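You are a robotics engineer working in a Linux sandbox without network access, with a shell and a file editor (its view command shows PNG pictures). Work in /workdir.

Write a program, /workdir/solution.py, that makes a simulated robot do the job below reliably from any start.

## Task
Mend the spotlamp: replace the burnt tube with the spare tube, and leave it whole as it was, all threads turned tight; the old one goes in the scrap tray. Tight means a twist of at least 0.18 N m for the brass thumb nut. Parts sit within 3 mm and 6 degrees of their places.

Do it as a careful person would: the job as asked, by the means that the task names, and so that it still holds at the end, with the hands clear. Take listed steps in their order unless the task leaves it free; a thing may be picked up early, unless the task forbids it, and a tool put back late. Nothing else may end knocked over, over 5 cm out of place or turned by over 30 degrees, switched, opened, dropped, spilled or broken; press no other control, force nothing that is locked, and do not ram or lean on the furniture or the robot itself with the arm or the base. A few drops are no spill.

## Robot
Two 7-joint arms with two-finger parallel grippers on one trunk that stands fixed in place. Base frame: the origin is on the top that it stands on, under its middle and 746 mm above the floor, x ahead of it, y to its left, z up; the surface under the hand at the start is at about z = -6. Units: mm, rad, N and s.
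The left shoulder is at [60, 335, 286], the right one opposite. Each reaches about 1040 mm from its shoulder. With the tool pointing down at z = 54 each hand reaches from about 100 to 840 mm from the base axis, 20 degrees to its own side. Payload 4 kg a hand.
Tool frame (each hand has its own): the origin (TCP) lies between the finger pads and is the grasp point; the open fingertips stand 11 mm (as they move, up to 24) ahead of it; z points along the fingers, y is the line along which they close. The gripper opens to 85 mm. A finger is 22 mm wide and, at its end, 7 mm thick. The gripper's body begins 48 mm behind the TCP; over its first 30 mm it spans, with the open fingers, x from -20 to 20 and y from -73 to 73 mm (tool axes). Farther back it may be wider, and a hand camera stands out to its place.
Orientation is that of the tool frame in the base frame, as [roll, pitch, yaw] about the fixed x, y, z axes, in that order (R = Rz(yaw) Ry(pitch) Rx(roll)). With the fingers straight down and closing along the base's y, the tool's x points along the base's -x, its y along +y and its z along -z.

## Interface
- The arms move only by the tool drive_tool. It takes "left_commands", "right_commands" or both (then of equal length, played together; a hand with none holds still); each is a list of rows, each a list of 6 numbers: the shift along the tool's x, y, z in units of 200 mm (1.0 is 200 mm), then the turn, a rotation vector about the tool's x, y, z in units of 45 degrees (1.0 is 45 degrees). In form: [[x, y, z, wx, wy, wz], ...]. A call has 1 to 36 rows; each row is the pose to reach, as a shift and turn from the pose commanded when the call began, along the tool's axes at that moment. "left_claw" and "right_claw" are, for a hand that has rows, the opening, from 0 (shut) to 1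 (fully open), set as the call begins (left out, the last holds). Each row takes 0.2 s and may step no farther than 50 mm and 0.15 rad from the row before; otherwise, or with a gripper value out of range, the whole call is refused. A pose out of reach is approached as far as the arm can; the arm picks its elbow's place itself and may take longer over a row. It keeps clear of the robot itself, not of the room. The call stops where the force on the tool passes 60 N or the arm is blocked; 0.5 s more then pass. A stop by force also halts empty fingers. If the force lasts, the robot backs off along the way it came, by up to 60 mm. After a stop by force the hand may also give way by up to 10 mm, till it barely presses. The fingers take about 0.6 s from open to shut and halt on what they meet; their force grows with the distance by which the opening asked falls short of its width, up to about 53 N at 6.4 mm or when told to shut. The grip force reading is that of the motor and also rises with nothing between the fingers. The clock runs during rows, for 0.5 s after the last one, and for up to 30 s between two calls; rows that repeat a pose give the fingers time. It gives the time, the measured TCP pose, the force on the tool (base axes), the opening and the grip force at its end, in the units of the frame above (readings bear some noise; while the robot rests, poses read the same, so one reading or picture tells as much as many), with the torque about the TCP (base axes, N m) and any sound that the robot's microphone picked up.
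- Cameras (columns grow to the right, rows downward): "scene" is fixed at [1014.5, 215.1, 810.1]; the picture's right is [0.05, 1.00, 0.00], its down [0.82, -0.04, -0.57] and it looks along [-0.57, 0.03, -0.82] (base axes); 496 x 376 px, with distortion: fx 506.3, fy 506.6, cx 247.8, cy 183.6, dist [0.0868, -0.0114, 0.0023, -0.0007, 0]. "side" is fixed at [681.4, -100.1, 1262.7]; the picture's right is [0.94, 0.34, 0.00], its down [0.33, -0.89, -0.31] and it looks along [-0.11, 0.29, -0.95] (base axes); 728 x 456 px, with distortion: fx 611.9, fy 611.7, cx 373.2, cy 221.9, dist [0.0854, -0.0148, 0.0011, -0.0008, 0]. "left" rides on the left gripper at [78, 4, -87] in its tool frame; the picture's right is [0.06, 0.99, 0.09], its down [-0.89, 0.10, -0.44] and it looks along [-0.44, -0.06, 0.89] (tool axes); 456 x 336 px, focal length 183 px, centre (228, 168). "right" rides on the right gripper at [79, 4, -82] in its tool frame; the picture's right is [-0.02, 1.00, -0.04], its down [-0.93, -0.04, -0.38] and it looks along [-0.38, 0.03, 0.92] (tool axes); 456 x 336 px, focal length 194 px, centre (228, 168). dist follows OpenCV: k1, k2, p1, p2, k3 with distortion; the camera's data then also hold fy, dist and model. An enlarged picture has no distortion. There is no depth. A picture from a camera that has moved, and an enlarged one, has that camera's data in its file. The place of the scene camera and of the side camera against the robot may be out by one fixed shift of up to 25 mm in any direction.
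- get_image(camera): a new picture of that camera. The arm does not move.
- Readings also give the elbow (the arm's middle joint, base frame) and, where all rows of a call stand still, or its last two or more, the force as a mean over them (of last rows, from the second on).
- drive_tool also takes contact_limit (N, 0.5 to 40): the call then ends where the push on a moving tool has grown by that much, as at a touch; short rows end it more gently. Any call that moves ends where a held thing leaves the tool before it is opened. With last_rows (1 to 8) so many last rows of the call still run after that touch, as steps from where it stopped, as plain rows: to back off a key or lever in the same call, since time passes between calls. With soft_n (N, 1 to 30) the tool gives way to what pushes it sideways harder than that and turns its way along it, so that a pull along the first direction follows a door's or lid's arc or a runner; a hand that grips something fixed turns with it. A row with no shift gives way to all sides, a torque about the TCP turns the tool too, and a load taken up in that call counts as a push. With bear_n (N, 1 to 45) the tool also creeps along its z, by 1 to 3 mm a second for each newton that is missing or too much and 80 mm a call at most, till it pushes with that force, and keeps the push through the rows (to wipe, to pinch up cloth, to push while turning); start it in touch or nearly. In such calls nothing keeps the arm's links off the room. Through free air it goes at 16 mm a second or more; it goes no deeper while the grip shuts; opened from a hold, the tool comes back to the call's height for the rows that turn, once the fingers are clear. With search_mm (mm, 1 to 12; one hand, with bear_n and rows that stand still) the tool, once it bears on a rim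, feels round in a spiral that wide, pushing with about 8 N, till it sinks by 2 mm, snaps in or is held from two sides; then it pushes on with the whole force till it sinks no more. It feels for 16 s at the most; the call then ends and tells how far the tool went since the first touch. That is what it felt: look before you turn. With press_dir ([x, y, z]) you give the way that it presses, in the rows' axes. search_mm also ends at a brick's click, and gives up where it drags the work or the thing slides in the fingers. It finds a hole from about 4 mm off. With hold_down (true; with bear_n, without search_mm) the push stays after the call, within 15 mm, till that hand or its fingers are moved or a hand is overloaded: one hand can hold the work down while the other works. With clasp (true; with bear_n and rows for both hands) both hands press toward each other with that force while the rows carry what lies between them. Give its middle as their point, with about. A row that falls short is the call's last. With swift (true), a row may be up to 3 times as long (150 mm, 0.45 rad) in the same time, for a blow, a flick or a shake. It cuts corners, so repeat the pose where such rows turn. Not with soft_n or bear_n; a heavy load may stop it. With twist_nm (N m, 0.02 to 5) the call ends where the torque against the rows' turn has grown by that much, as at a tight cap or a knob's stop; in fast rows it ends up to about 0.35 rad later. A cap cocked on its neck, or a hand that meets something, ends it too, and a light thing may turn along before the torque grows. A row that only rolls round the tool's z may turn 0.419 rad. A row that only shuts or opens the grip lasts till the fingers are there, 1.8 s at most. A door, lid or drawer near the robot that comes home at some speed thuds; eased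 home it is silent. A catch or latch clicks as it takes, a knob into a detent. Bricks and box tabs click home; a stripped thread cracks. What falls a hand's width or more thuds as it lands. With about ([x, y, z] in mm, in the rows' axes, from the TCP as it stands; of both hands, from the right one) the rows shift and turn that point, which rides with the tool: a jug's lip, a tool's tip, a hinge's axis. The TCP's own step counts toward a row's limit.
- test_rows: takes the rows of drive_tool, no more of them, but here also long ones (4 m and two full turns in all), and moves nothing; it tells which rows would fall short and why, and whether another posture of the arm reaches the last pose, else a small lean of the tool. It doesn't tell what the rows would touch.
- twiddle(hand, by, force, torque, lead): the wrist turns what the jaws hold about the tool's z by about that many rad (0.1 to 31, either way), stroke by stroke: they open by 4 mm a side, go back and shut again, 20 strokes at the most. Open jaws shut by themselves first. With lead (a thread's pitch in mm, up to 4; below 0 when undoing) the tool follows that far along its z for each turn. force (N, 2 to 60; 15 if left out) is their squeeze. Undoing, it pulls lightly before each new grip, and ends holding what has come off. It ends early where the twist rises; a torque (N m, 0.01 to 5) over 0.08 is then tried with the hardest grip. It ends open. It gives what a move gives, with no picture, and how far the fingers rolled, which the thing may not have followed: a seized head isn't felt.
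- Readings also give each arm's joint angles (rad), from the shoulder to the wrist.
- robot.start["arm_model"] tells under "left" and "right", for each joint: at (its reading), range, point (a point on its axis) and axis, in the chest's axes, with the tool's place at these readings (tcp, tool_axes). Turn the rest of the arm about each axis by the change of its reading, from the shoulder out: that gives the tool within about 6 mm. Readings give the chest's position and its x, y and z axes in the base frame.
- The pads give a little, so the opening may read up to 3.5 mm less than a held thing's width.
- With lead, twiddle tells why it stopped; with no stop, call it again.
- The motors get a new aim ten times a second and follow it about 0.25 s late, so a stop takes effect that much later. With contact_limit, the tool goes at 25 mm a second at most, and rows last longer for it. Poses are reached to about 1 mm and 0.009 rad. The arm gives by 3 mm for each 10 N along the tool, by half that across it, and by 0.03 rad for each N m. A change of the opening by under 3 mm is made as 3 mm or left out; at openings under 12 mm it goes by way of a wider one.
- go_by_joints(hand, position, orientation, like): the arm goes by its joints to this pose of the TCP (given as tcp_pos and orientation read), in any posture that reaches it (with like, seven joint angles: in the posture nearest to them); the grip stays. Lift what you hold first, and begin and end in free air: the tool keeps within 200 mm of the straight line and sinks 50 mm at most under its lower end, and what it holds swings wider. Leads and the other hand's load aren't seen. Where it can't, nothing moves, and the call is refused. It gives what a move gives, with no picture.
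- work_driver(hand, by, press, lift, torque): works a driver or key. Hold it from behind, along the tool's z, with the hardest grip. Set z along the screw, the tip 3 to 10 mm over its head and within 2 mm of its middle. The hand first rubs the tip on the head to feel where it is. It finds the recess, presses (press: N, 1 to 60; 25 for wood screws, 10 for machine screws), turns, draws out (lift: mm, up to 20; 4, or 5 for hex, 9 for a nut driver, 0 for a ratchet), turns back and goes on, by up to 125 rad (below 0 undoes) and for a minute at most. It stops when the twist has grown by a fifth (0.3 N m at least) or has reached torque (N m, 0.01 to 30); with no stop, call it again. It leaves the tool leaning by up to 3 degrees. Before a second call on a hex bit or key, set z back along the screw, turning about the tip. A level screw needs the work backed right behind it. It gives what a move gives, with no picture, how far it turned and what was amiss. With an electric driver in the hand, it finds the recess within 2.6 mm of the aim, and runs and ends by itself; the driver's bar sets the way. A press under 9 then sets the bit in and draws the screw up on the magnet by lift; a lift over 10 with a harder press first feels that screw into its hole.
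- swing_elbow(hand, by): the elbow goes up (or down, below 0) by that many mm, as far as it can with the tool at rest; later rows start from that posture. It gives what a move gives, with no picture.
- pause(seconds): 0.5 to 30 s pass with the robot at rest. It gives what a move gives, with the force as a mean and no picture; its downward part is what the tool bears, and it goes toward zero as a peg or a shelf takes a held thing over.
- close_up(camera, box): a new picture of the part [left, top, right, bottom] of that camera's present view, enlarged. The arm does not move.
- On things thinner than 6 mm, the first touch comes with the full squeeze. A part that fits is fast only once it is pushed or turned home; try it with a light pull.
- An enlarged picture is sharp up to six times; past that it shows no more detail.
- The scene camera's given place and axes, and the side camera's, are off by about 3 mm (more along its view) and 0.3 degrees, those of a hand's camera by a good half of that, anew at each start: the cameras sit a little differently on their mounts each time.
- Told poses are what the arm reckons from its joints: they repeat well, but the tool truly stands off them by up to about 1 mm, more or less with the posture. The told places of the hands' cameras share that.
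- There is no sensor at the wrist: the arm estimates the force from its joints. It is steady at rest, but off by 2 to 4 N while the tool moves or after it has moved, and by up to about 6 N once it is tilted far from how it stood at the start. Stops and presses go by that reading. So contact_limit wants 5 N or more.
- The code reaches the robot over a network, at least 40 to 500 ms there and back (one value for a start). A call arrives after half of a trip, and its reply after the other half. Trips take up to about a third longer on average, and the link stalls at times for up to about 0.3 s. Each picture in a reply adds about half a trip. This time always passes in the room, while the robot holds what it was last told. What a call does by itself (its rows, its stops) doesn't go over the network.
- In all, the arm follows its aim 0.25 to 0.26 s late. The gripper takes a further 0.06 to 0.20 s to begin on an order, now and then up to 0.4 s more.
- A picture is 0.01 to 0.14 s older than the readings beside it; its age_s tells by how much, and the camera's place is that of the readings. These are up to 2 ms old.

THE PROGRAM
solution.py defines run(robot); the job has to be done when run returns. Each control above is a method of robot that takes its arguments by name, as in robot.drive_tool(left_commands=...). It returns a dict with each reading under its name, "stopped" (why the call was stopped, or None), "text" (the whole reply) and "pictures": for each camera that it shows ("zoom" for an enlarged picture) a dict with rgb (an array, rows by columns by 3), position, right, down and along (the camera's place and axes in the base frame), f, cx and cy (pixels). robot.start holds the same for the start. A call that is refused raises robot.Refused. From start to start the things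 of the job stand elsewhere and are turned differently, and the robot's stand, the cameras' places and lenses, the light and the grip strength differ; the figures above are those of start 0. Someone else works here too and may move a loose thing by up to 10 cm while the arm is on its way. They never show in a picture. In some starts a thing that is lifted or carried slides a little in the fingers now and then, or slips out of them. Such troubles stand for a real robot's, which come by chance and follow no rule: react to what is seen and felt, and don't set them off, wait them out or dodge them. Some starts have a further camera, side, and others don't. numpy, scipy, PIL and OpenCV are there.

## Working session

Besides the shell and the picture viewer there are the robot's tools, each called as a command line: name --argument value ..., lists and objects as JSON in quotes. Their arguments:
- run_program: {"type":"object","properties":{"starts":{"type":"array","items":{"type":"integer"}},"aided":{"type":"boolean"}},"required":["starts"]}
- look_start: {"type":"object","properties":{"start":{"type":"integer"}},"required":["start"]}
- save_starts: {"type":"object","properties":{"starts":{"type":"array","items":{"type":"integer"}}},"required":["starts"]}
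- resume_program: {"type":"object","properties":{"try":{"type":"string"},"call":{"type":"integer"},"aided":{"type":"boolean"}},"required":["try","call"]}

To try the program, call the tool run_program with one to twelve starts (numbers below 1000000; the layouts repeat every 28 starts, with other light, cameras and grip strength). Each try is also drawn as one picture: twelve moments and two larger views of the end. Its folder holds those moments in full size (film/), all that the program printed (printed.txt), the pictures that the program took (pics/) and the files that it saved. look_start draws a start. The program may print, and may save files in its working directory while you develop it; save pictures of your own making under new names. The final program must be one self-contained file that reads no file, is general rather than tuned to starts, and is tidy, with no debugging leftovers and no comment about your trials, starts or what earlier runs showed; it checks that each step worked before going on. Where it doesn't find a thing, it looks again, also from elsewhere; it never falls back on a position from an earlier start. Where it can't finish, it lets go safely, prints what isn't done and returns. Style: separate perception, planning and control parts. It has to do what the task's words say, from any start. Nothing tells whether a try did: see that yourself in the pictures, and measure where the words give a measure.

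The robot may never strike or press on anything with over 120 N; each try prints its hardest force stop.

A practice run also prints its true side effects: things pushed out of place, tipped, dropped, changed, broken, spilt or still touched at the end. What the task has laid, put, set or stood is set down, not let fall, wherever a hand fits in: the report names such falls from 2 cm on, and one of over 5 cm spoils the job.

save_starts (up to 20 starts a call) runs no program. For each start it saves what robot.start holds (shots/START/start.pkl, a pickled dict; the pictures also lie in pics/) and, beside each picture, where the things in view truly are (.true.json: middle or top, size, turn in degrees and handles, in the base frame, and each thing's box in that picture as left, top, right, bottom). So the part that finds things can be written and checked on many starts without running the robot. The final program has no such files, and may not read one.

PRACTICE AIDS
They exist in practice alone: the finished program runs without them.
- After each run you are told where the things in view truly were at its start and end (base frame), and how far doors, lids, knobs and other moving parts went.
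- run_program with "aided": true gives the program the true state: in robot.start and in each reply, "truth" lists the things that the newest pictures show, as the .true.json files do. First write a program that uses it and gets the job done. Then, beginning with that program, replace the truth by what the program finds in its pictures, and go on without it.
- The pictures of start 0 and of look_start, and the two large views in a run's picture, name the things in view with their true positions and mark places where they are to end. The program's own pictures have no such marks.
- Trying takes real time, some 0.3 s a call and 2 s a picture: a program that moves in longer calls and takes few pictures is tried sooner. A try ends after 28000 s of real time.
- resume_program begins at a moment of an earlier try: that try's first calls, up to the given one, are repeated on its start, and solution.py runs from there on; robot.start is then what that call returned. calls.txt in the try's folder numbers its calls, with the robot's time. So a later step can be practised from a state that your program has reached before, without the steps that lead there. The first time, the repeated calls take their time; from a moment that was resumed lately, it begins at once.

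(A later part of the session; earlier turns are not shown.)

```bash
cd /workdir && cat src/g_hand.py
```

```text
# ======================================================================================
# Control: one arm with its gripper and camera
# ======================================================================================

TOUCH = 6.5   # N: a push that counts as a touch
WIDE_OPEN = 85.
STILL = Pose(np.zeros(3), np.eye(3))


class Hand:
    def __init__(self, robot, side):
        self.robot, self.side, self.reply = robot, side, robot.start
        self.mount, self.light = np.zeros(6), None
        self.lens = robot.start["pictures"].get(side) or robot.get_image(camera=side)["pictures"][side]
        first = View(self.lens)
        self.camera = self.pose.inverse() * Pose(first.eye, first.axes)

    def reading(self, name):
        return self.reply[f"{self.side}_{name}"]

    @property
    def pose(self):
        return Pose(vec(*self.reading("tcp_pos")), Rotation.from_euler("xyz", self.reading("orientation")).as_matrix())

    @property
    def heading(self):
        return heading_and_lean(self.pose.R)[0]

    @property
    def opening(self):
        return self.reading("grip_width")

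    @property
    def wrist(self):
        return self.reading("joint angles")[6] * (-1 if self.side == "left" else 1)

    def drive(self, steps, opening=None, **options):
        """Play poses that are given from the present aim. Returns why it stopped, if it did."""
        rows = [[float(x) for x in (*step.p / 200, *turn_of(step.R) / (np.pi / 4))] for step in steps]
        options[f"{self.side}_commands"] = rows
        if opening is not None:
            options[f"{self.side}_claw"] = float(np.clip(opening / WIDE_OPEN, 0, 1))
        self.reply = self.robot.drive_tool(**options)
        return self.reply["stopped"]

    def follow(self, path, opening=None):
        """Go along poses through free air."""
        poses = [self.pose]
        for pose in path:
            last = poses[-1]
            step = last.inverse() * pose
            count = int(max(norm(step.p) / 48, norm(turn_of(step.R)) / 0.145)) + 1
            poses += [last * step.part_way((k + 1) / count) for k in range(count)]
        while len(poses) > 1:
            steps = [poses[0].inverse() * pose for pose in poses[1:37]]
            steps = list(takewhile(lambda s: norm(turn_of(s.R)) < 3, steps))
            stopped = self.drive(steps, opening)
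            if stopped:
                raise Trouble(stopped)
            poses = poses[len(steps):]
        if norm(self.pose.p - path[-1].p) > 8:
            raise Trouble("the arm does not reach that far")

    def travel(self, target, opening=None, stride=45.):
        self.follow(path_through(self.side, stations(self.side, self.wrist, self.pose, target), stride), opening)

    def trim(self, target, points, tolerance, tries=10):
        """Nudge the tool till these points of it stand over their places at the target pose."""
        target = lean_into_reach(self.side, target)
        for attempt in range(tries):
            error = target(points) - self.pose(points)
            if norm(error[:, :2], axis=1).max() < tolerance * (1 + attempt / tries) and abs(error[:, 2].mean()) < 1:
                return
            stopped = self.drive([(self.pose.inverse() * target).part_way(0.7)] * 2)
            if stopped:
                raise Trouble(stopped)

    def slide(self, direction, legs, limit=TOUCH):
        """Go straight by (distance, stride) legs, or till the tool meets something: then tell why."""
        marks, gone, start = [], 0., self.pose
        for distance, stride in legs:
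            if distance > 0:
                marks += list(gone + np.linspace(0, distance, int(distance / stride) + 2)[1:])
                gone += distance
        poses = [start] + [lean_into_reach(self.side, start.shifted(mark * direction), reach=FULL_REACH + 2)
                           for mark in marks]
        for first in range(0, len(marks), 36):
            steps = [poses[first].inverse() * pose for pose in poses[first + 1:first + 37]]
            stopped = self.drive(steps, contact_limit=limit)
            if stopped:
                return stopped
        return None

    def set_fingers(self, opening):
        self.drive([STILL] * 3, opening)

    def twiddle(self, by, force, torque):
        """Turn a nut by finger strokes; returns why that ended early, if it did, and how far they turned."""
        self.reply = self.robot.twiddle(hand=self.side, by=by, force=force, torque=torque,
                                        lead=float(np.copysign(PITCH, by)))
        return self.reply["stopped"] or "", self.reply.get("fingers rolled", 0.)

    def look(self, points=None, margin=10.):
        """A picture from the hand's camera, enlarged onto the points if there are any."""
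        if points is None:
            picture = self.robot.get_image(camera=self.side)["pictures"][self.side]
        else:
            camera = self.pose * self.camera
            whole = View(dict(self.lens, position=camera.p, right=camera.R[:, 0], down=camera.R[:, 1],
                              along=camera.R[:, 2]), self.mount)
            picture = self._enlarge(whole.box_round(points, margin))
        return View(picture, self.mount, self.pose, self.opening, self.light)

    def look_wide(self):
        """All that the camera sees, twice as fine as a plain picture: put together from its quarters."""
        rows, columns = (size // 2 for size in np.shape(self.lens["rgb"])[:2])
        tiles = [[self._enlarge([x, y, x + columns, y + rows]) for x in (0, columns)] for y in (0, rows)]
        rgb = np.vstack([np.hstack([tile["rgb"] for tile in row]) for row in tiles])
        return View(dict(tiles[0][0], rgb=rgb), self.mount, self.pose, self.opening, self.light)

    def look_in_depth(self):
        """Two plain pictures from places a little apart."""
        first = self.look()
        self.travel(self.pose.shifted(-35 * towards(azimuth(self.side, self.pose.p))))
        return first, self.look()

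    def _enlarge(self, box):
        return self.robot.close_up(camera=self.side, box=box)["pictures"]["zoom"]

    def viewpoint(self, point, distance, heading, lean=(0., 0., 0.), slant=0.25):
        """The tool's pose that has the point this far under the camera, and `slant` of that behind it."""
        R = tool_axes(heading, lean)
        tool = Pose(point - R @ (self.camera.p + vec(-slant, 0, 1) * distance), R)
        return lean_into_reach(self.side, tool, point, EASY_REACH)
```

```bash
cd /workdir && sed -n 290,350p src/h_job.py; cat src/f_plan.py
```

```text
        self.check_hold()
        return self.bench.choose_put(kind, self.held, goal, self.lamp)[0]

    def set_down(self, place):
        """Lower the held part onto a place and let go of it, unless something is in the way there."""
        tool = self.bring_over(place, 46)
        self.hand.travel(tool.shifted(36 * UP), stride=8)
        if self.press_on(tool, -UP, 7., 5.) > 7:
            self.hand.travel(tool.shifted(46 * UP), stride=8)
            return False
        self.let_go()
        return True

    def let_go(self, gap=6.):
        hand, part = self.hand, self.busy
        part.pose, self.held = hand.pose * self.held, None
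        hand.set_fingers(part.kind.width * self.scale + 2 * gap)
        self.back_off()

    def back_off(self):
        self.hand.travel(self.hand.pose * Pose(-30 * UP, np.eye(3)), stride=10)

    def lay_aside(self):
        """Lay the held part at its place on the table, or at another if that one is taken."""
        part = self.busy
        others = [(other.kind, pose) for other in self.parts if other is not part
                  for pose in [other.aside if other.fitted else other.pose] if pose is not None]
        if part.aside is not None and self.bench.by_lamp(self.lamp, 20, part.aside(part.kind.corners())).any():
            part.aside = None
        for _ in range(3):
            part.aside = part.aside or self.bench.lay_out([part.kind], self.lamp, others)[0]
            if self.set_down(part.aside):
                self.busy = None
                return
            others.append((NUT, part.aside))
            part.aside = None
        raise Trouble(f"there is no free place for the {part.name}")

    def recover(self):
        """After a mishap, get the hand empty and the part in hand, or astray on the lamp, onto the table."""
        hand, part = self.hand, self.busy
        if self.held is not None and self.holds(part.kind):
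            self.lift(part, self.held)
            return self.lay_aside()
        if self.held is not None:
            lost, self.held = hand.pose * self.held, None
            ground = part.kind.seat if self.bench.by_lamp(self.lamp, 0, lost.p) else part.kind.rest
            part.pose = level(at_height(lost.p, self.table + ground * self.scale), lost.yaw)
        hand.set_fingers(hand.opening + 8)
        self.back_off()
        if part is not None:
            self.locate(part)
            if part.pose.p[2] > self.table + 25:
                self.take(part, part.aside or self.seat_of(part))
                self.lay_aside()
        self.busy = None


# ======================================================================================
# Control: the job
# ======================================================================================
# ======================================================================================
# Planning
# ======================================================================================

SHOULDERS = {"left": vec(60, 335, 286), "right": vec(60, -335, 286)}
WRIST_TO_TCP, LEAST_REACH, EASY_REACH, FULL_REACH = 309.5, 250., 712., 731.
HAND_BALLS = np.array([(0, 0, 0, 24), (0, 36, -45, 36), (0, -36, -45, 36), (82, 0, -102, 34),
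                       (0, 0, -110, 48), (0, 0, -180, 48), (0, 0, -250, 48)], float)
POSTS = [at_height(foot + 50 * towards(angle), z) for foot in (np.zeros(3), *SHOULDERS.values())
         for angle in np.linspace(-2, 2, 9) for z in range(0, 300, 25)]   # the trunk and the arms' feet


def stretch_to(side, tool):
    """How far the wrist is from the shoulder with the tool at this pose."""
    return norm(tool.p - WRIST_TO_TCP * tool.R[:, 2] - SHOULDERS[side])


def azimuth(side, point):
    return bearing(point - SHOULDERS[side])


def wrist_angle(side, tool):
    """The tool's heading against the arm's: the wrist's stops lie near a half turn."""
    return wrap(heading_and_lean(tool.R)[0] - azimuth(side, tool.p))


def lean_into_reach(side, tool, about=None, reach=FULL_REACH):
    """Lean the tool about a point by as little as brings the wrist within the arm's range."""
    about = tool((0, 0, 24)) if about is None else about
    axis = np.cross(towards(azimuth(side, about)), UP) * np.sign(stretch_to(side, tool) - 500)
    for _ in range(70):
        if LEAST_REACH <= stretch_to(side, tool) <= reach:
            break
        tool = tool.turned(0.0125 * axis, about)
    return tool


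def choose_side(lamp):
    """The arm that reaches both nuts best."""
    return min(SHOULDERS, key=lambda side: max(apart(lamp((x, 0, 0)), SHOULDERS[side]) for x in (-STUD_X, STUD_X)))


def stations(side, wrist, start, target):
    """Two poses as (x, y, z, heading, lean), the way round between them that avoids the wrist's stops."""
    first, last = (np.hstack([pose.p, *heading_and_lean(pose.R)]) for pose in (start, target))
    swing = azimuth(side, target.p) - azimuth(side, start.p)
    last[3] = first[3] + wrap(wrist + last[3] - first[3] - swing) - wrist + swing
    return first, last


def path_through(side, stops, stride=45.):
    """Poses along straight lines from station to station, with a short rest at each."""
    path = []
    for a, b in zip(stops, stops[1:]):
        step = b - a
        count = int(max(norm(step[:3]) / stride, (abs(step[3]) + norm(step[4:])) / 0.135)) + 1
        path += [*np.linspace(a, b, count + 1)[1:], b] if step.any() else []
    return [lean_into_reach(side, Pose(s[:3], tool_axes(s[3], s[4:]))) for s in path + [stops[-1]]]


def overlap(places, place, half, other_half):
    """At which of the places (rows of x, y and yaw) a rectangle meets another one at `place`."""
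    offset = (places[:, 0] - place[0]) + 1j * (places[:, 1] - place[1])
    cos, sin = np.abs(np.cos(places[:, 2] - place[2])), np.abs(np.sin(places[:, 2] - place[2]))
    meets = np.ones(len(places), bool)
    for yaw, own, other in ((places[:, 2], half, other_half), (place[2], other_half, half)):
        local = offset * np.exp(-1j * yaw)
        meets &= np.abs(local.real) < own[0] + other[0] * cos + other[1] * sin
        meets &= np.abs(local.imag) < own[1] + other[0] * sin + other[1] * cos
    return meets


def grip_on(kind, scale, heading, flank=1, along=0., pitch=0., roll=0.):
    """The tool's pose in the part's frame. Pitch raises the camera's side, roll goes round the part."""
    tips = vec(*kind.pinch) * (1, flank, 1) * scale + along * EX
    upright = Pose(tips + UP * tip_ahead(kind.width * scale), tool_axes(heading))
    return upright.turned(upright.R[:, 1] * pitch, along * EX).turned(EX * roll, along * EX)


class Bench:
    """What stands on the table and where it is bare; from that, the ways, grips and places for one arm."""

    def __init__(self, side, pairs, lamp, scale):
        self.side, self.scale, self.grid = side, scale, Grid(lamp.p, 700, 4.)
        self.low = bare_table([pair[0] for pair in pairs], self.grid, lamp) | self.by_lamp(lamp, 25)
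        self.headroom = self.depth(self.low)
        tall = tall_things(pairs, lamp.p[2])
        unknown = self.grid.points(lamp.p[2])[::3, ::3][~self.low[::3, ::3]]
        self.tall = KDTree(np.vstack([POSTS, whole_boards(tall[~self.by_lamp(lamp, 20, tall)], unknown)]))
        self.leeway = self.tall.query(self.grid.points(lamp.p[2] + 80), distance_upper_bound=200)[0]

    def by_lamp(self, lamp, margin, points=None):
        """Which points, or cells of the map, lie over the lamp or within a margin round it."""
        local = np.abs(lamp.inverse()(self.grid.points(0.) if points is None else points))
        return (local[..., :2] < np.multiply(HOUSING.half, self.scale) + margin).all(-1)

    def depth(self, cells):
        """How far each cell lies inside the cells given; below zero, outside."""
        return self.grid.cell * (ndimage.distance_transform_edt(cells) - ndimage.distance_transform_edt(~cells))

    def read(self, layer, points):
        index = np.clip(self.grid.index(points), 0, self.grid.count - 1)
        return layer[index[..., 1], index[..., 0]]

    def clearance(self, tool, balls=HAND_BALLS):
        """The gap between the hand and the nearest tall thing."""
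        return min((self.tall.query(tool(balls[:, :3]))[0] - balls[:, 3]).min(), 100)

    def route(self, wrist, start, target, balls, lamp, stride):
        """A way up, across and down on which the balls clear the lamp, low things and tall things."""
        first, last = stations(self.side, wrist, start, target)
        aside = np.r_[np.cross(unit(at_height(target.p - start.p, 0)), UP), np.zeros(4)]
        best = (np.inf, None)
        for detour, share in [(0, 0.5)] + list(product((0, -60, 60, -120, 120, -190, 190), (0.5, 0, 1))):
            middle = (first + last) / 2 + detour * aside
            middle[3] = first[3] + share * (last[3] - first[3])
            stops = np.array([first, last] if (detour, share) == (0, 0.5) else [first, middle, last])
            height = 0.
            for pose in path_through(self.side, stops):
                centres = pose(balls[:, :3])
                ground = np.where(self.by_lamp(lamp, 25 + balls[:, 3:], centres), 94 * self.scale + 14, 46)
                height = max(height, (lamp.p[2] + ground + balls[:, 3] + pose.p[2] - centres[:, 2]).max())
            stops[stops[:, 2] < height - 3, 2] = height
            path = path_through(self.side, [first, *stops, last], stride)
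            lack = sum(max(35 - self.clearance(pose, balls), 0) ** 3 for pose in path)
            best = min(best, (lack / 400 + len(path), path), key=lambda pair: pair[0])
            if not lack:
                break
        return best[1]

    def places_for(self, kind, lamp):
        """Where a part could lie, best first, as rows of x, y, yaw and cost."""
        shoulder = at_height(SHOULDERS[self.side], 0)
        room = self.depth(self.low & ~self.by_lamp(lamp, 40 if kind.round else 25))
        centres = self.grid.points(lamp.p[2])[::2, ::2].reshape(-1, 3)
        past_trunk = norm(np.linspace(shoulder, centres, 12), axis=2).min(0)
        centres = centres[(centres[:, 0] > 130) & (past_trunk > 175) & (self.read(room, centres) > 30)]
        outline = np.array(list(product(np.linspace(-1, 1, 7), np.linspace(-1, 1, 4), [0.])))
        outline *= vec(*kind.half, 0) * self.scale
        pinches = vec(*kind.pinch) * [(1, 1, 0), (1, -1, 0)] * self.scale
        rows = []
        for twist in (0.,) if kind.round else np.radians(np.arange(-90, 91, 15)):
            turned = level((0, 0, 0), lamp.yaw + twist)
            gap = self.read(room, centres[:, None] + turned(outline)).min(1)
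            spans = norm(centres[:, None] + turned(pinches) - shoulder, axis=2)
            cost = norm(centres - lamp.p, axis=1) + 40 * abs(twist) + 8 * np.maximum(35 - gap, 0)
            cost += np.maximum(115 - self.read(self.headroom, centres), 0)
            cost += 1.5 * np.maximum(LEAST_REACH + 35 - spans.min(1), 0)
            for share in (0.25, 0.5, 0.75, 1.):
                passing = lamp.p + share * (centres - lamp.p)
                swept = passing[:, None] + level((0, 0, 0), lamp.yaw + share * twist)(outline)
                cost += 8 * share * np.maximum(70 - self.read(self.leeway, swept), 0).max(1)
                cost += 4 * share * np.maximum(160 - self.read(self.leeway, passing), 0)
            fit = (gap > 10) & (spans.max(1) > LEAST_REACH + 5) & (spans.max(1) < EASY_REACH - 30)
            rows.append(np.column_stack([centres[:, :2], np.full(len(cost), turned.yaw), cost])[fit])
        rows = np.concatenate(rows)
        return rows[np.argsort(rows[:, 3])]

    def clear_of(self, kind, places, others):
        """The places at which a part leaves room for the fingers beside the others, given as (kind, pose)."""
        for other, pose in others:
            halves = (np.multiply(k.half, self.scale) + (11 if k.half[1] > 20 else 20) for k in (kind, other))
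            places = places[~overlap(places, (*pose.p[:2], pose.yaw), *halves)]
        return places

    def lay_out(self, kinds, lamp, obstacles):
        """Places for parts that are clear of each other and of the obstacles."""
        options = [self.clear_of(kind, self.places_for(kind, lamp), obstacles) for kind in kinds]
        for fineness in (16, 40, 90):
            layouts = []
            for ranks in product(np.linspace(0, 0.999, fineness) ** 2, repeat=min(2, len(kinds) - 1)):
                taken, total = [], 0.
                for kind, places, rank in zip_longest(kinds, options, ranks, fillvalue=0):
                    places = self.clear_of(kind, places, taken)
                    if not len(places):
                        break
                    x, y, yaw, cost = places[int(rank * len(places))]
                    taken.append((kind, level((x, y, lamp.p[2] + kind.rest * self.scale), yaw)))
                    total += cost
                else:
                    layouts.append((total, [pose for _, pose in taken]))
            trace("layouts", fineness, len(layouts))  # DEV
            if layouts:
                return min(layouts, key=lambda pair: pair[0])[1]
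        raise Trouble("there is no room on the table to lay the parts aside")

    def awkwardness(self, tool):
        """A cost for holding the tool so: out of reach, near the wrist's stops or close to something."""
        wrist = abs(wrist_angle(self.side, tool))
        stretch = stretch_to(self.side, tool.shifted(20 * UP))
        unknown_ground = np.clip(15 - self.read(self.headroom, tool(HAND_BALLS[1:4, :3])), 0, 80).sum()
        return (40 * max(stretch - EASY_REACH, LEAST_REACH + 10 - stretch, 0) + 10 * wrist + 600 * max(wrist - 2.1, 0)
                + 0.2 * unknown_ground + 0.2 * max(45 - self.clearance(tool), 0) ** 2)

    def choose_grip(self, kind, source, goal, lamp):
        """The grip that suits both taking the part and putting it at its goal."""
        if kind.round:
            grips = [(grip_on(kind, self.scale, heading), 0.) for heading in np.radians(np.arange(0, 360, 30))]
        elif kind.tubular:
            rolls = (0.,) if self.by_lamp(lamp, 0, source.p) else np.arange(-0.48, 0.5, 0.08)
            grips = [(grip_on(kind, self.scale, heading, 1, along, pitch, roll),
                      abs(along) + 250 * abs(pitch) + 250 * abs(roll))
                     for heading, along, pitch, roll in product((0., np.pi), (0., -10., 10.),
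                                                                np.arange(-0.32, 0.7, 0.08), rolls)]
        else:
            grips = [(grip_on(kind, self.scale, heading, flank), 0.) for heading in (0., np.pi) for flank in (1, -1)]
        best = (np.inf, None)
        for grip, price in sorted(grips, key=lambda pair: pair[1]):
            cost = price + self.strain(source * grip, lamp) if price < best[0] else np.inf
            if cost < best[0]:
                cost += self.choose_put(kind, grip.inverse(), goal, lamp)[1]
            best = min(best, (cost, grip), key=lambda pair: pair[0])
        return best[1]

    def choose_put(self, kind, held, goal, lamp):
        """The tool's pose that has the held part lie at its goal, and the cost of that pose."""
        if kind.round:
            options = [(level(goal.p, yaw), 0.) for yaw in np.radians(np.arange(0, 360, 30))]
        elif kind.tubular:
            upright = -np.arctan2(held.R[2, 1], -held.R[2, 2])
            rolls = (0.,) if self.by_lamp(lamp, 0, goal.p) else np.arange(-0.5, 0.55, 0.1)
            options = [(Pose(way.p, way.R @ turn(EX * (upright + roll))), 250 * abs(roll))
                       for way in (goal, goal.half_turned()) for roll in rolls]
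        else:
            options = [(goal, 0.)]
        tools = [(pose * held.inverse(), price) for pose, price in options]
        return min(((tool, price + self.strain(tool, lamp)) for tool, price in tools), key=lambda pair: pair[1])

    def strain(self, tool, lamp):
        """The awkwardness of a pose that is low enough for knuckles and camera to meet the lamp."""
        centres, radii = tool(HAND_BALLS[1:4, :3]), HAND_BALLS[1:4, 3]
        under = np.maximum(lamp.p[2] + 90 * self.scale + radii - centres[:, 2], 0)
        beside = self.by_lamp(lamp, radii[:, None], centres) & ~self.by_lamp(lamp, 5, tool((0, 0, 20)))
        return self.awkwardness(tool) + 5 * under[beside].sum()
```

```bash
cd /workdir && cat src/a_geometry.py; cat dev/wrap.py dev/build.py dev/c.sh dev/lg.sh
```

```text
"""Mend the spotlamp: open it, swap the burnt tube for the spare and close it again.

Perception fits edge models of the parts to the hand camera's pictures, planning chooses the arm,
the grips and the places to lay parts aside, and control carries the steps out and checks them.
Lengths are in mm, angles in rad.
"""
from contextlib import suppress
from dataclasses import dataclass, replace
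from itertools import combinations, product, takewhile, zip_longest

import cv2
import numpy as np
from scipy import ndimage
from scipy.spatial import KDTree
from scipy.spatial.transform import Rotation

# ======================================================================================
# Geometry
# ======================================================================================

EX, EY, UP = np.eye(3)
norm = np.linalg.norm


class Trouble(Exception):
    """A step could not be done."""


def vec(*values):
    return np.array(values, float)


def unit(v):
    return v / np.maximum(norm(v, axis=-1, keepdims=True), 1e-9)


def wrap(angle, period=2 * np.pi):
    return (angle + period / 2) % period - period / 2


def turn(rotvec):
    return Rotation.from_rotvec(rotvec).as_matrix()


def turn_of(matrix):
    return Rotation.from_matrix(matrix).as_rotvec()


def bearing(v):
    return np.arctan2(v[1], v[0])


def towards(angle):
    return vec(np.cos(angle), np.sin(angle), 0)


def at_height(point, z):
    return vec(point[0], point[1], z)


def apart(a, b):
    """Distance as seen from above."""
    return norm(a[:2] - b[:2])


@dataclass
class Pose:
    p: np.ndarray
    R: np.ndarray

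    def __call__(self, points):
        return np.asarray(points, float) @ self.R.T + self.p

    def __mul__(self, other):
        return Pose(self(other.p), self.R @ other.R)

    def inverse(self):
        return Pose(-self.R.T @ self.p, self.R.T)

    def shifted(self, by):
        return Pose(self.p + by, self.R)

    def turned(self, rotvec, about):
        R = turn(rotvec)
        return Pose(about + R @ (self.p - about), R @ self.R)

    def part_way(self, share):
        return Pose(share * self.p, turn(share * turn_of(self.R)))

    def half_turned(self):
        """The same place, turned end for end."""
        return Pose(self.p, self.R @ np.diag([-1., -1., 1.]))

    def facing(self, direction):
        """Of the two ways round, the one whose x axis lies nearer to the direction."""
        return self if self.R[:, 0] @ direction >= 0 else self.half_turned()

    @property
    def yaw(self):
        return bearing(self.R[:, 0])

    @property
    def tilt(self):
        return np.arccos(np.clip(self.R[2, 2], -1, 1))


def level(point, yaw):
    return Pose(np.array(point, float), turn(UP * yaw))


def tool_axes(heading, lean=(0., 0., 0.)):
    """Fingers down with the tool's x (the camera's side) along the heading, then leant."""
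    return turn(lean) @ turn(UP * heading) @ np.diag([1., -1., -1.])


def heading_and_lean(R):
    axis = np.cross(-UP, R[:, 2])
    lean = unit(axis) * np.arctan2(norm(axis), -R[2, 2])
    return bearing(turn(-lean) @ R[:, 0]), lean


def tip_ahead(opening):
    """How far the fingertips stand ahead of the TCP: they swing on links as the grip opens."""
    return np.interp(opening, (0, 20, 40, 60, 85), (24, 23.7, 22, 18.5, 11))



# ---------------- DEV WRAPPER
import pickle, base64, zlib, io, traceback, time
np.set_printoptions(precision=2, suppress=True, linewidth=250)
_LOG = open('log.txt', 'w'); _FITS = []; _N = [0]; _TRUTH = []
_KINDS = dict(RETAINER=RETAINER, SCREEN=SCREEN, GRILLE=GRILLE, SPARE=SPARE, BURNT=BURNT, NUT=NUT, TRAY=TRAY)
_TN = dict(RETAINER='tube retainer', SCREEN='filter screen', GRILLE='safety grille', SPARE='spare tube', BURNT='burnt tube', NUT='brass thumb nut', TRAY='scrap tray')
def _nm(o): return next((k for k, v in globals().items() if v is o and k.isupper()), '?')
def _f(x): return '%.3f' % x if isinstance(x, (float, np.floating)) else str(x).replace('\n', '')
def trace(*a):
    if len(a) == 6 and isinstance(a[3], Fit):
        tag, kind, guess, fit, share, views = a; n = _nm(kind)
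        T = [t for t in _TRUTH if t['name'] == _TN.get(n, 'lamp housing')]
        t = min(T, key=lambda t: apart(np.array(t['centre']), fit.pose.p), default=None)
        _FITS.append((_N[0], tag, n, (guess.p, guess.R), (fit.pose.p, fit.pose.R), fit.scale, [(getattr(v, 'call', -1), v.mount, v.tool and (v.tool.p, v.tool.R), v.opening, v.light) for v in views]))
        a = ('#%d' % (len(_FITS) - 1), tag, n, fit.pose.p, 'yaw %.1f tilt %.1f' % (np.degrees(fit.pose.yaw), np.degrees(fit.pose.tilt)), 'd', guess.R.T @ (fit.pose.p - guess.p), 'sup %.2f col %.2f' % (fit.support, share), t and ('TRUE', t['centre'], t['yaw'], t['tilt'], t['foot_top_z'][0]))
    print('  *', *map(_f, a), file=_LOG, flush=True)
_vi = View.__init__
def _vinit(self, *a, **k): _vi(self, *a, **k); self.call = _N[0]
View.__init__ = _vinit
class _Proxy:
    def __init__(s, r): s._r = r; s.start = r.start; s.Refused = r.Refused
    def __getattr__(s, name):
        def call(**k):
            r = getattr(s._r, name)(**k); _N[0] += 1
            if r.get('truth'): _TRUTH[:] = r['truth']
            r.pop('truth', None)
            for c, p in r.get('pictures', {}).items(): _PICS[_N[0]] = dict(p, rgb=cv2.imencode('.jpg', np.asarray(p['rgb'])[:, :, ::-1], [cv2.IMWRITE_JPEG_QUALITY, 97, cv2.IMWRITE_JPEG_SAMPLING_FACTOR, cv2.IMWRITE_JPEG_SAMPLING_FACTOR_444])[1])
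            if 'left_tcp_pos' in r and name not in ('get_image', 'close_up'):
                h = k.get('hand') or ('left' if 'left_commands' in k else 'right' if 'right_commands' in k else _SIDE[0]); _SIDE[0] = h
                hd, le = heading_and_lean(Rotation.from_euler('xyz', r[h + '_orientation']).as_matrix())
                ex = [x[:150] for x in r['text'].split('\n') if not x.startswith(('left_', 'right_', 'chest', 'time_s', 'left joints', 'right joints', 'stopped', 'strokes'))]
                o = {a[:6]: (round(b, 2) if isinstance(b, float) else b) for a, b in k.items() if 'commands' not in a and a != 'hand'}
                print(_N[0], name[:5], h[0], len(k.get(h + '_commands', [])), o or '', 't', r['time_s'], r[h + '_tcp_pos'], 'h%.1f' % np.degrees(hd), np.degrees(le[:2]).round(1), 'F', r[h + '_wrist_force'], 'Tz', r[h + '_wrist_torque'][2], 'w', r[h + '_grip_width'], 'g', r[h + '_grasp_force'], 'j', r[h + '_joint angles'][6], ('STOP ' + r['stopped'][:130].replace('the force on the tool changed by as much as was asked', 'touch').split('; the commanded')[0]) if r['stopped'] else '', ex or '', file=_LOG, flush=True)
            return r
        return call
_PICS = {}; _SIDE = ['left']
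class _P(pickle.Pickler):
    def persistent_id(s, o):
        if isinstance(o, _Proxy): return 'robot'
        if isinstance(o, (Kind, Shape)): return _nm(o)
        if isinstance(o, type) and globals().get(o.__name__) is o and o.__module__ == Job.__module__: return o.__name__
def _dump(job):
    b = io.BytesIO(); _P(b).dump(job.__dict__); return zlib.compress(b.getvalue())
def _undump(data, robot):
    class U(pickle.Unpickler):
        def persistent_load(s, i): return robot if i == 'robot' else globals()[i]
    return U(io.BytesIO(zlib.decompress(data))).load()
_run, _steps = run, Job.steps
def _dev_steps(job):
    first = 0
    if _RESUME:
        first, _N[0], data = _RESUME; job.__dict__.update(_undump(base64.b64decode(data), job.robot)); job.fitter.hand.reply = job.robot.start
    out = []
    for i, st in list(enumerate(_steps(job)))[first:_LAST]:
        k = next(j for j, x in enumerate(st) if callable(x))
        def f(*a, i=i, g=st[k]):
            if i: open('state_%d_%d.bin' % (i, _N[0]), 'wb').write(_dump(job))
            print('== step', i, g.__name__, [getattr(x, 'name', x) for x in a], 'call', _N[0], file=_LOG, flush=True)
            return g(*a)
        out.append((*st[:k], f, *st[k + 1:]))
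    _JOB.append(job)
    return out
Job.steps = _dev_steps; _JOB = []
def run(robot):
    t0 = time.time()
    try:
        _run(_Proxy(robot))
        if 'extra' in globals(): extra(_JOB[0])
    except Exception: print(traceback.format_exc()[-700:]); print(traceback.format_exc(), file=_LOG, flush=True)
    finally: pickle.dump((_FITS, _PICS), open('fits.pkl', 'wb')); print('real %.0f s cpu %.0f' % (time.time() - t0, time.process_time()), file=_LOG, flush=True)
"""build.py final | dev [last_step] | resume RUN STEP [last_step] [extra.py]"""
import sys,glob,base64,re
src=''.join(open(f).read() for f in sorted(glob.glob('/workdir/src/*.py')))
a=sys.argv[1:];ex=open(a.pop()).read() if a[-1].endswith('.py') else ''
if a[0]=='final': src=''.join(l for l in src.splitlines(True) if '# DEV' not in l)
else:
    res=None;last=a[1:]
    if a[0]=='resume':
        f,=glob.glob(f'/workdir/runs/{a[1]}/state_{a[2]}_*.bin');n=int(f.split('_')[-1][:-4]);last=a[3:]
        res=(int(a[2]),n,base64.b64encode(open(f,'rb').read()).decode());print('resume runs/%s at call'%a[1],n)
    src+=open('/workdir/dev/wrap.py').read()+f'\n_RESUME={res!r}\n_LAST={int(last[0]) if last else None}\n'+ex
compile(src,'solution.py','exec');open('/workdir/solution.py','w').write(src)
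#!/bin/bash
# c.sh RUN FROM TO : calls and traces between two call numbers
awk -v a=$2 -v b=$3 '/^[0-9]+ /{n=$1} n>=a && n<=b' /workdir/runs/$1/log.txt | sed -E "s/np.float64//g; s/ +/ /g; s/'TRUE', //; s/recognise //; s/STOP stopped in/STOP/; s/\((left|right) hand\)//; s/[']//g; s/\.0([],])/\1/g; s/,//g; s/the twist at the wrist rose to the torque asked for/TORQUE/; s/fingers rolled/rolled/" | cut -c1-${W:-230}
#!/bin/bash
# lg.sh RUN [pattern]
grep -E "${2:-^(==|  \*)|STOP|twidd|Error|real}" /workdir/runs/$1/log.txt | sed -E "s/np.float64//g; s/ +/ /g; s/'TRUE', //; s/recognise //; s/STOP stopped in/STOP/; s/\((left|right) hand\)//; s/[']//g; s/\.0([],])/\1/g; s/,//g" | cut -c1-${W:-210}
```

```bash
cd /workdir && sed -n 262,292p src/h_job.py; cat src/c_shapes.py
```

```text
            raise Trouble(f"the fingers missed the {part.name}")
        self.lift(part, hand.pose.inverse() * part.pose)

    def lift(self, part, held):
        """Raise a part till it is free; if it hangs askew and binds, set it level again."""
        self.busy, self.held, part.fitted = part, held, False
        hand, start = self.hand, self.hand.pose * held
        on_studs = self.bench.by_lamp(self.lamp, 0, start.p) and not part.kind.tubular
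        free = max(self.table + STUD_TOP * self.scale + 6, start.p[2] + 8) if on_studs else start.p[2] + 22
        for _ in range(4):
            stopped = hand.slide(UP, [(free - (hand.pose * self.held).p[2], 5)], 10)
            if self.holds(part.kind) and not stopped:
                return
            self.check_hold()
            hanging = hand.pose * self.held
            if on_studs and hanging.tilt > 0.05:
                hand.travel(level(at_height(start.p, hanging.p[2]), start.yaw) * self.held.inverse(), stride=2)
        self.put_down_here()
        raise Trouble(f"the {part.name} sticks")

    def put_down_here(self):
        self.hand.slide(-UP, [(self.hand.pose.p[2] - self.table, 3)], 10)
        self.let_go()

    def bring_over(self, goal, height):
        """Carry the held part over its goal and see how it is held; returns the tool's pose at the goal."""
        kind = self.busy.kind
        self.fly(self.bench.choose_put(kind, self.held, goal, self.lamp)[0].shifted(height * UP))
        self.check_hold()
        return self.bench.choose_put(kind, self.held, goal, self.lamp)[0]

# ======================================================================================
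# Perception: the lamp's parts. x runs from stud to stud; one scale factor sizes them all.
# ======================================================================================

STUD_X, STUD_TOP, STUD_RADIUS, HOLE_RADIUS = 86.7, 81., 2.6, 3.5
PLATE_X, BASE_X, BASE_Y, BLOCK_TOP = 96.3, 98., 56., 48.5
SEAT_Y, SEAT_Z = (-32.2, 0., 32.2), 39.5
TUBE_RADIUS, TUBE_HALF, BAND_X = 7.4, 72., 49.2
NUT_RADIUS, NUT_HEIGHT, NUT_SEAT, PITCH = 11.5, 14.9, 69.7, 1.
TRAY_X, TRAY_Y, TRAY_TOP, TRAY_FLOOR = 88.8, 42., 27., 3.5
BOARD_WIDTH, BOARD_HEIGHT = 480., 305.   # the most that a standing leaflet measures


def plate_shape(half_width, window, foot, top):
    shape = Shape()
    shape.walls((-PLATE_X, -half_width, foot), (PLATE_X, half_width, top), crease=True)
    shape.walls((-window[0], -window[1], foot), (*window, top), inward=True, crease=True, foot=top - foot > 8)
    for s in (-1, 1):
        shape.ring((s * STUD_X, 0, top), HOLE_RADIUS)
        shape.solid((s * window[0], -half_width, foot), (s * PLATE_X, half_width, top))
        shape.solid((-PLATE_X, s * window[1], foot), (PLATE_X, s * half_width, top))
    return shape


def screen_shape():
    shape = plate_shape(52, (63.5, 45), 0, 6)
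    for low, high in ((52, 56.7), (-56.7, -52)):
        shape.walls((-14.5, low, 0), (14.5, high, 22), foot=False)
        shape.solid((-14.5, low, 0), (14.5, high, 22))
    return shape


def grille_shape(foot=0.):
    shape = plate_shape(50.4, (65.8, 45), foot, foot + 4.2)
    shape.walls((-26, -3.4, foot + 20.7), (26, 3.4, foot + 27.6))
    shape.solid((-26, -3.4, foot + 20.7), (26, 3.4, foot + 27.6))
    for x in np.linspace(-52.3, 52.3, 8):
        shape.rod((x, -42, foot + 2.4), (x, 42, foot + 2.4), 1., 10)
    return shape


def add_studs(shape, foot):
    for x in (-STUD_X, STUD_X):
        shape.rod((x, 0, foot + 2), (x, 0, STUD_TOP - 2), STUD_RADIUS, 12)
        shape.ring((x, 0, STUD_TOP - 0.8), STUD_RADIUS, other_face=1, crease=False)
        shape.ring((x, 0, STUD_TOP), STUD_RADIUS - 0.75)
    return shape


def tube_shape(rings):
    shape = Shape()
    shape.rod((-54, 0, 0), (54, 0, 0), TUBE_RADIUS, 30)
    for s in (-1, 1):
        for x in rings:
            shape.ring((s * x, 0, 0), TUBE_RADIUS - 0.15, EX, face=1, other_face=1)
        shape.ring((s * 63.8, 0, 0), TUBE_RADIUS - 0.15, EX, face=s * EX, other_face=1, crease=False)
    return shape


def housing_shape():
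    shape = Shape()
    for low, high in ((64.6, 92.8), (-92.8, -64.6)):
        shape.walls((low, -46.3, 24), (high, 46.3, BLOCK_TOP), foot=False, crease=True)
        shape.solid((low, -46.3, 24), (high, 46.3, BLOCK_TOP))
    shape.walls((-BASE_X, -BASE_Y, 0.8), (BASE_X, BASE_Y, 24.5))
    return add_studs(shape, BLOCK_TOP + 5)


def nut_shape():
    shape = Shape()
    shape.ring((0, 0, NUT_HEIGHT - 0.2), 3., count=48)
    shape.ring((0, 0, NUT_HEIGHT - 0.7), NUT_RADIUS, count=60, other_face=1, crease=False)
    shape.ring((0, 0, 3.8), NUT_RADIUS, count=60, face=-UP, other_face=1, crease=False)
    return shape


def tray_shape():
    shape = Shape()
    for s in (-1, 1):
        shape.line((8 - TRAY_X, s * TRAY_Y, TRAY_TOP), (TRAY_X - 8, s * TRAY_Y, TRAY_TOP))
        for start, end in ((8 - TRAY_Y, TRAY_Y - 9), (9 - TRAY_Y, TRAY_Y - 8)):
            shape.line((s * TRAY_X, start, TRAY_TOP), (s * TRAY_X, end, TRAY_TOP))
    return shape


def colour_masks(rgb, light):
    """Which pixels have each of the colours that matter here; `light` is the table's brightness."""
    hsv = cv2.cvtColor(np.asarray(rgb, np.float32).reshape(-1, 1, 3), cv2.COLOR_RGB2HSV)
    hue, saturation, value = np.moveaxis(hsv.reshape(np.shape(rgb)), -1, 0)
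    lit = value > 25
    return {"gold": (hue > 35) & (hue < 66) & (saturation > 0.45) & (value > 45),
            "red": ((hue > 340) | (hue < 19)) & (saturation > 0.33) & lit,
            "purple": (hue > 235) & (hue < 305) & (saturation > 0.15) & lit,
            "blue": (hue > 208) & (hue < 256) & (saturation > 0.3) & lit,
            "pale": (value > 0.6 * light) & (saturation < 0.35),
            "dark": (value < 0.72 * light) & ((saturation < 0.3) | ~lit)}


def mirrored(xs, ys, z):
    return np.array([(s * x, y, z) for s in (-1, 1) for x in xs for y in ys], float)


@dataclass(eq=False)
class Kind:
    """What a part looks like and how it is held."""
    shape: Shape
    half: tuple                   # half its length and width
    top: float                    # the height of its main edges over its origin
    colour: str
    marks: np.ndarray             # points that have that colour
    pinch: tuple = (0., 0., 0.)   # where the fingertips go
    width: float = 0.             # its width there
    seat: float = 0.              # the height of its origin in the lamp
    rest: float = 0.              # and on the table
    play: tuple = (15, 15, 8, 0.1, 0.1, 0.2)     # how far it may lie off a guess
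    slack: tuple = (6, 1, 4, 0.1, 0.15, 0.02)    # how far it may shift in the fingers

    @property
    def round(self):
        return self.half[0] == self.half[1]

    @property
    def tubular(self):
        return self.rest > 0

    def corners(self, start=-1., end=1.):
        """The corners of its top between two shares of its half length."""
        return np.array([(x * self.half[0], y * self.half[1], self.top) for x in (start, end) for y in (-1, 1)])


END_BAR = (70, 76, 82, 90), (-40, -25, -12, 12, 25, 40)
HOUSING = Kind(housing_shape(), (BASE_X, BASE_Y), BLOCK_TOP, "pale", mirrored(*END_BAR, BLOCK_TOP), play=LYING)
RETAINER = Kind(plate_shape(52.3, (64.7, 44), 0, 11.2), (PLATE_X, 53), 11.2, "dark", mirrored(*END_BAR, 11.2),
                pinch=(0, 48.15, 1.5), width=8.3, seat=BLOCK_TOP)
SCREEN = Kind(screen_shape(), (PLATE_X, 57), 6, "purple", mirrored(*END_BAR, 6),
              pinch=(0, 54.35, 8.5), width=4.7, seat=59.8)
GRILLE = Kind(grille_shape(), (PLATE_X, 51), 4.2, "dark", mirrored((9, 15, 19, 23), (0,), 26),
              pinch=(0, 0, 11), width=6.8, seat=65.5)
SPARE = Kind(tube_shape((47, 51.4, 56.2)), (TUBE_HALF, 8), 0, "blue", mirrored((48.4, 49.2, 50), (-3, 0, 3), 6.6),
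             pinch=(0, 0, -6), width=2 * TUBE_RADIUS, seat=SEAT_Z, rest=TUBE_RADIUS,
             play=(15, 15, 12, FIXED, 0.15, 0.2), slack=(6, 1, 4, FIXED, 0.15, 0.02))
BURNT = replace(SPARE, shape=tube_shape((25.3, 56.2)), colour="dark", marks=mirrored((32, 40, 48), (-3, 0, 3), 6.6))
NUT = Kind(nut_shape(), (NUT_RADIUS, NUT_RADIUS), NUT_HEIGHT, "gold", mirrored((5, 7, 9), (-4, 0, 4), NUT_HEIGHT),
           pinch=(0, 0, 3), width=2 * NUT_RADIUS, seat=NUT_SEAT,
           play=(15, 15, 0.3, FIXED, FIXED, FIXED), slack=(4, 1, 0.3, FIXED, FIXED, FIXED))
TRAY = Kind(tray_shape(), (TRAY_X, TRAY_Y), TRAY_TOP, "red", mirrored((20, 45, 70), (-38, 38), 24),
            play=(15, 15, 3, FIXED, FIXED, 0.2))
SHUT_LAMP = grille_shape(GRILLE.seat)
STUDS = add_studs(Shape(), NUT_SEAT)
```

```bash
cd /workdir && dev/lg.sh 022_start6 '^==|SETBACK'; ls runs/022_start6 | head -30
```

```text
== step 0 survey [] call 0
== step 1 undo_nut [far thumb nut] call 57
== step 2 undo_nut [near thumb nut] call 77
== step 3 lift_off [safety grille] call 102
== step 4 lift_off [filter screen] call 121
== step 5 lift_off [tube retainer] call 138
== step 6 scrap_burnt [] call 158
== step 7 fit_spare [] call 190
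== step 8 put_back [tube retainer] call 216
 * SETBACK the tube retainer does not go onto the studs
== step 8 put_back [tube retainer] call 263
 * SETBACK the tube retainer does not go onto the studs
== step 8 put_back [tube retainer] call 309
== step 9 put_back [filter screen] call 353
 * SETBACK the filter screen does not go onto the studs
== step 9 put_back [filter screen] call 403
 * SETBACK the filter screen does not go onto the studs
== step 9 put_back [filter screen] call 457
 * SETBACK the filter screen does not go onto the studs
== step 9 put_back [filter screen] call 501
 * SETBACK the filter screen does not go onto the studs
== step 9 put_back [filter screen] call 555
== step 10 put_back [safety grille] call 602
 * SETBACK the safety grille does not go onto the studs
== step 10 put_back [safety grille] call 656
== step 11 do_up_nut [far thumb nut] call 688
 * SETBACK the lamp has been moved
== step 11 do_up_nut [far thumb nut] call 710
== step 12 do_up_nut [near thumb nut] call 747
calls.txt
film
film.png
fits.pkl
log.txt
pics
printed.txt
solution.py
state_10_602.bin
state_10_656.bin
state_11_688.bin
state_11_710.bin
state_12_747.bin
state_1_57.bin
state_2_77.bin
state_3_102.bin
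state_4_121.bin
state_5_138.bin
state_6_158.bin
state_7_190.bin
state_8_216.bin
state_8_263.bin
state_8_309.bin
state_9_353.bin
state_9_403.bin
state_9_457.bin
state_9_501.bin
state_9_555.bin
```

```bash
cd /workdir && W=200 dev/c.sh 022_start6 216 263
```

```text
217 drive l 3 {left_c: 1.0} t 714.9 [582.6 -38 137.2] h52.0 [0.1 0.1] F [-0.8 1.2 -0.2] Tz 0.1 w 85.3 g 0.1 j -1.374 
 * #34 HOUSING [609.59 -9.05 -3.28] yaw 51.9 tilt 0.0 d [-0.2 0.64 0.09] sup 0.92 col 0.97 ([610 -9 38] 51 0 -3.0)
 * #35 studs STUDS [610.02 -9.9 -2.98] yaw 51.5 tilt 0.0 d [-0.41 -0.86 0. ] sup 0.98 col 0.74 ([610 -9 38] 51 0 -3.0)
222 drive l 26 {left_c: 1.0} t 721.8 [409.8 -1.5 105.4] h-115.0 [-0.2 -0.1] F [-3.4 0 -0.5] Tz 0.11 w 85.3 g 0.1 j 0.969 
 * #36 RETAINER [389.47 -37.79 1.62] yaw 65.3 tilt 0.4 d [-0.83 -1.02 0.04] sup 1.00 col 0.97 ([390 -38 7] 64 0 1.0)
225 drive l 6 {left_c: 0.26} t 724.2 [344.9 -16.8 58.9] h-114.8 [-0.6 0. ] F [-0.5 1.4 0.7] Tz 0.23 w 22.9 g 0.0 j 0.799 
 * #37 RETAINER [388.87 -36.78 1.73] yaw 65.3 tilt 0.4 d [0.67 0.97 0.12] sup 0.97 col 0.97 ([390 -38 7] 64 0 1.0)
228 drive l 9 {contac: 6.5} t 727.2 [344.7 -16.8 26.9] h-114.8 [-0.6 0. ] F [-2.1 0.8 0.8] Tz 0.18 w 22.9 g 0.1 j 0.796 
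 * short 0.081 [-0.37 0.36] False
229 drive l 2 t 728.3 [344.7 -16.9 26.9] h-114.8 [-0.6 0. ] F [-1.8 0.6 0.8] Tz 0.18 w 22.9 g 0.0 j 0.794 
230 drive l 3 {left_c: 0.0} t 729.9 [344.8 -16.7 26.9] h-114.8 [-0.6 0. ] F [-1.9 -0.9 0.6] Tz 0.22 w 8.4 g 72.8 j 0.794 
231 drive l 5 {contac: 10} t 731.6 [345 -17.7 48.9] h-114.8 [-0.6 0.2] F [-1.4 0.7 -2.1] Tz -0.08 w 8.4 g 72.8 j 0.812 
232 drive l 14 t 735.0 [571.2 22.3 132.4] h-128.4 [-0. -0.2] F [-1.7 0.3 -1.1] Tz 0.13 w 8.4 g 72.5 j 1.468 
 * #38 RETAINER [609.69 -6.66 106.76] yaw 52.4 tilt 0.6 d [ 1.33 1.25 -0.36] sup 0.95 col 0.96 ([610 -8 113] 52 1 106.0)
 * held [-1.32 1.25 0.35] [ 0.11 -0.19 -0.71]
235 drive l 7 t 737.6 [572 19.2 106.9] h-129.4 [0.2 0.5] F [-1.5 1.2 -0.4] Tz 0.1 w 8.4 g 72.4 j 1.478 
236 drive l 2 t 738.7 [572.4 19.6 107.4] h-129.4 [-0.3 0.3] F [-2.7 1.5 0.1] Tz -0.01 w 8.4 g 73.0 j 1.48 
237 drive l 27 {contac: 6.5} t 740.5 [572.4 19.6 104.4] h-129.6 [-0.6 -0.1] F [-2.1 -0.2 0.7] Tz 0.05 w 8.4 g 72.6 j 1.48 STOP row 6 : touch 
238 drive l 30 {contac: 6.5} t 742.0 [572.2 19.1 104.5] h-129.0 [-0.6 0. ] F [-0.9 0.2 1] Tz 0.14 w 8.4 g 72.4 j 1.473 STOP row 4 : touch 
 * short 32.336 [-0.05 -0.64] True
239 drive l 2 {contac: 10} t 743.0 [572.7 18.9 112.8] h-129.1 [-0.5 0.5] F [-1.6 0.7 -2.1] Tz 0.12 w 8.4 g 72.9 j 1.48 
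240 drive l 5 t 744.7 [571.9 19.8 131.1] h-129.6 [-0.1 0.3] F [-1.5 -0.2 -1.1] Tz 0.35 w 8.4 g 72.8 j 1.489 
 * #39 RETAINER [609.31 -9.89 105.52] yaw 51.3 tilt 0.3 d [-0.09 0.24 0.36] sup 0.97 col 0.96 ([610 -11 111] 50 0 104.0)
 * held [ 0.09 0.24 -0.36] [ 0.06 -0.16 -0.08]
243 drive l 7 t 747.3 [571.6 19.2 107.3] h-129.6 [-0. 0.3] F [-1.1 -1.1 1] Tz 0.36 w 8.4 g 72.3 j 1.478 
244 drive l 2 t 748.3 [572 18.4 107.4] h-129.1 [-0.5 0.5] F [-3.2 -0.5 -0.6] Tz 0.19 w 8.4 g 72.7 j 1.477 
245 drive l 2 t 749.4 [572.3 19 107] h-129.4 [-0.1 0.5] F [-1.1 0.4 0] Tz 0.23 w 8.4 g 72.7 j 1.48 
246 drive l 27 {contac: 6.5} t 751.2 [572 18.3 104.1] h-129.4 [-0.6 0. ] F [-2 -0.5 0.3] Tz 0.08 w 8.4 g 73.1 j 1.477 STOP row 6 : touch 
247 drive l 30 {contac: 6.5} t 752.8 [572.3 18.7 104] h-129.3 [-0.7 -0.1] F [-1.6 0.5 2.1] Tz 0.24 w 8.4 g 72.5 j 1.475 STOP row 5 : touch 
 * short 32.140 [ 0.26 -0.34] True
248 drive l 2 {contac: 10} t 753.8 [572.5 19.3 111.7] h-129.3 [-0. 0.3] F [-1.5 0.4 -1.1] Tz 0.13 w 8.4 g 72.9 j 1.478 
249 drive l 5 t 755.5 [573 20.4 132] h-129.3 [-0.4 0.6] F [-2.4 0.8 -1.6] Tz 0.19 w 8.4 g 73.0 j 1.494 
 * #40 RETAINER [610.52 -8.83 106.36] yaw 51.5 tilt 0.3 d [ 0.39 0.17 -0. ] sup 0.96 col 0.96 ([611 -10 112] 51 0 106.0)
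 * held [-0.39 0.18 -0. ] [0.22 0.09 0.02]
252 drive l 7 t 758.1 [573 19.8 107.2] h-129.3 [-0.4 0.6] F [-1.8 -0.5 -1.5] Tz 0.06 w 8.4 g 72.7 j 1.484 
253 drive l 27 {contac: 6.5} t 759.9 [573.5 19.6 104.7] h-129.7 [-0.3 0.5] F [-1.3 -0.6 -0.1] Tz 0.12 w 8.4 g 72.1 j 1.487 STOP row 6 : touch 
254 drive l 30 {contac: 6.5} t 761.5 [573.8 19.9 104.3] h-130.0 [-0.3 0.2] F [-1.2 0.6 0.6] Tz 0.04 w 8.4 g 72.2 j 1.489 STOP row 5 : touch 
 * short 32.256 [ 0.71 -0.02] True
255 drive l 2 {contac: 10} t 762.5 [572.7 20.3 112.2] h-129.5 [-0. 0.8] F [-1 -0.4 -1] Tz -0.11 w 8.4 g 72.6 j 1.489 
 * SETBACK the tube retainer does not go onto the studs
256 drive l 2 {contac: 10} t 763.6 [572.9 19.2 120.7] h-129.5 [-0.1 0.7] F [-3.6 -0.7 -0.2] Tz -0.01 w 8.4 g 72.6 j 1.491 
257 drive l 15 t 767.3 [344.7 -16.3 72.7] h-115.4 [-0. 0.6] F [-1.8 0.9 -1.5] Tz 0.13 w 8.4 g 72.8 j 0.827 
 * #41 RETAINER [388.49 -35.27 46.88] yaw 65.5 tilt 0.2 d [ 0.31 -0.28 0.05] sup 0.99 col 0.96 ([389 -36 52] 65 0 46.0)
 * held [-0.31 -0.28 -0.05] [ 0.08 -0.1 -0.05]
260 drive l 4 t 769.4 [344.3 -17.2 62.3] h-115.4 [-0. 0.6] F [-0.3 0.3 -0.4] Tz 0.16 w 8.4 g 72.7 j 0.817 
261 drive l 21 {contac: 6.5} t 774.1 [344.8 -17.5 26.8] h-115.5 [-0.3 0.4] F [-2.2 0.2 1.6] Tz 0.02 w 8.4 g 72.9 j 0.787 STOP row 19 : touch 
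 * short -0.307 [ 0.38 -0.33] True
262 drive l 3 {left_c: 0.24} t 775.6 [344.7 -17.6 26.8] h-115.5 [-0.3 0.4] F [-2.9 0.6 0.8] Tz 0.03 w 20.4 g 0.0 j 0.787 
263 drive l 5 t 777.2 [344.9 -16.6 57] h-115.5 [-0.3 0.4] F [-1.4 1.3 -0.7] Tz 0.04 w 20.4 g 0.1 j 0.81 
== step 8 put_back [tube retainer] call 263
```

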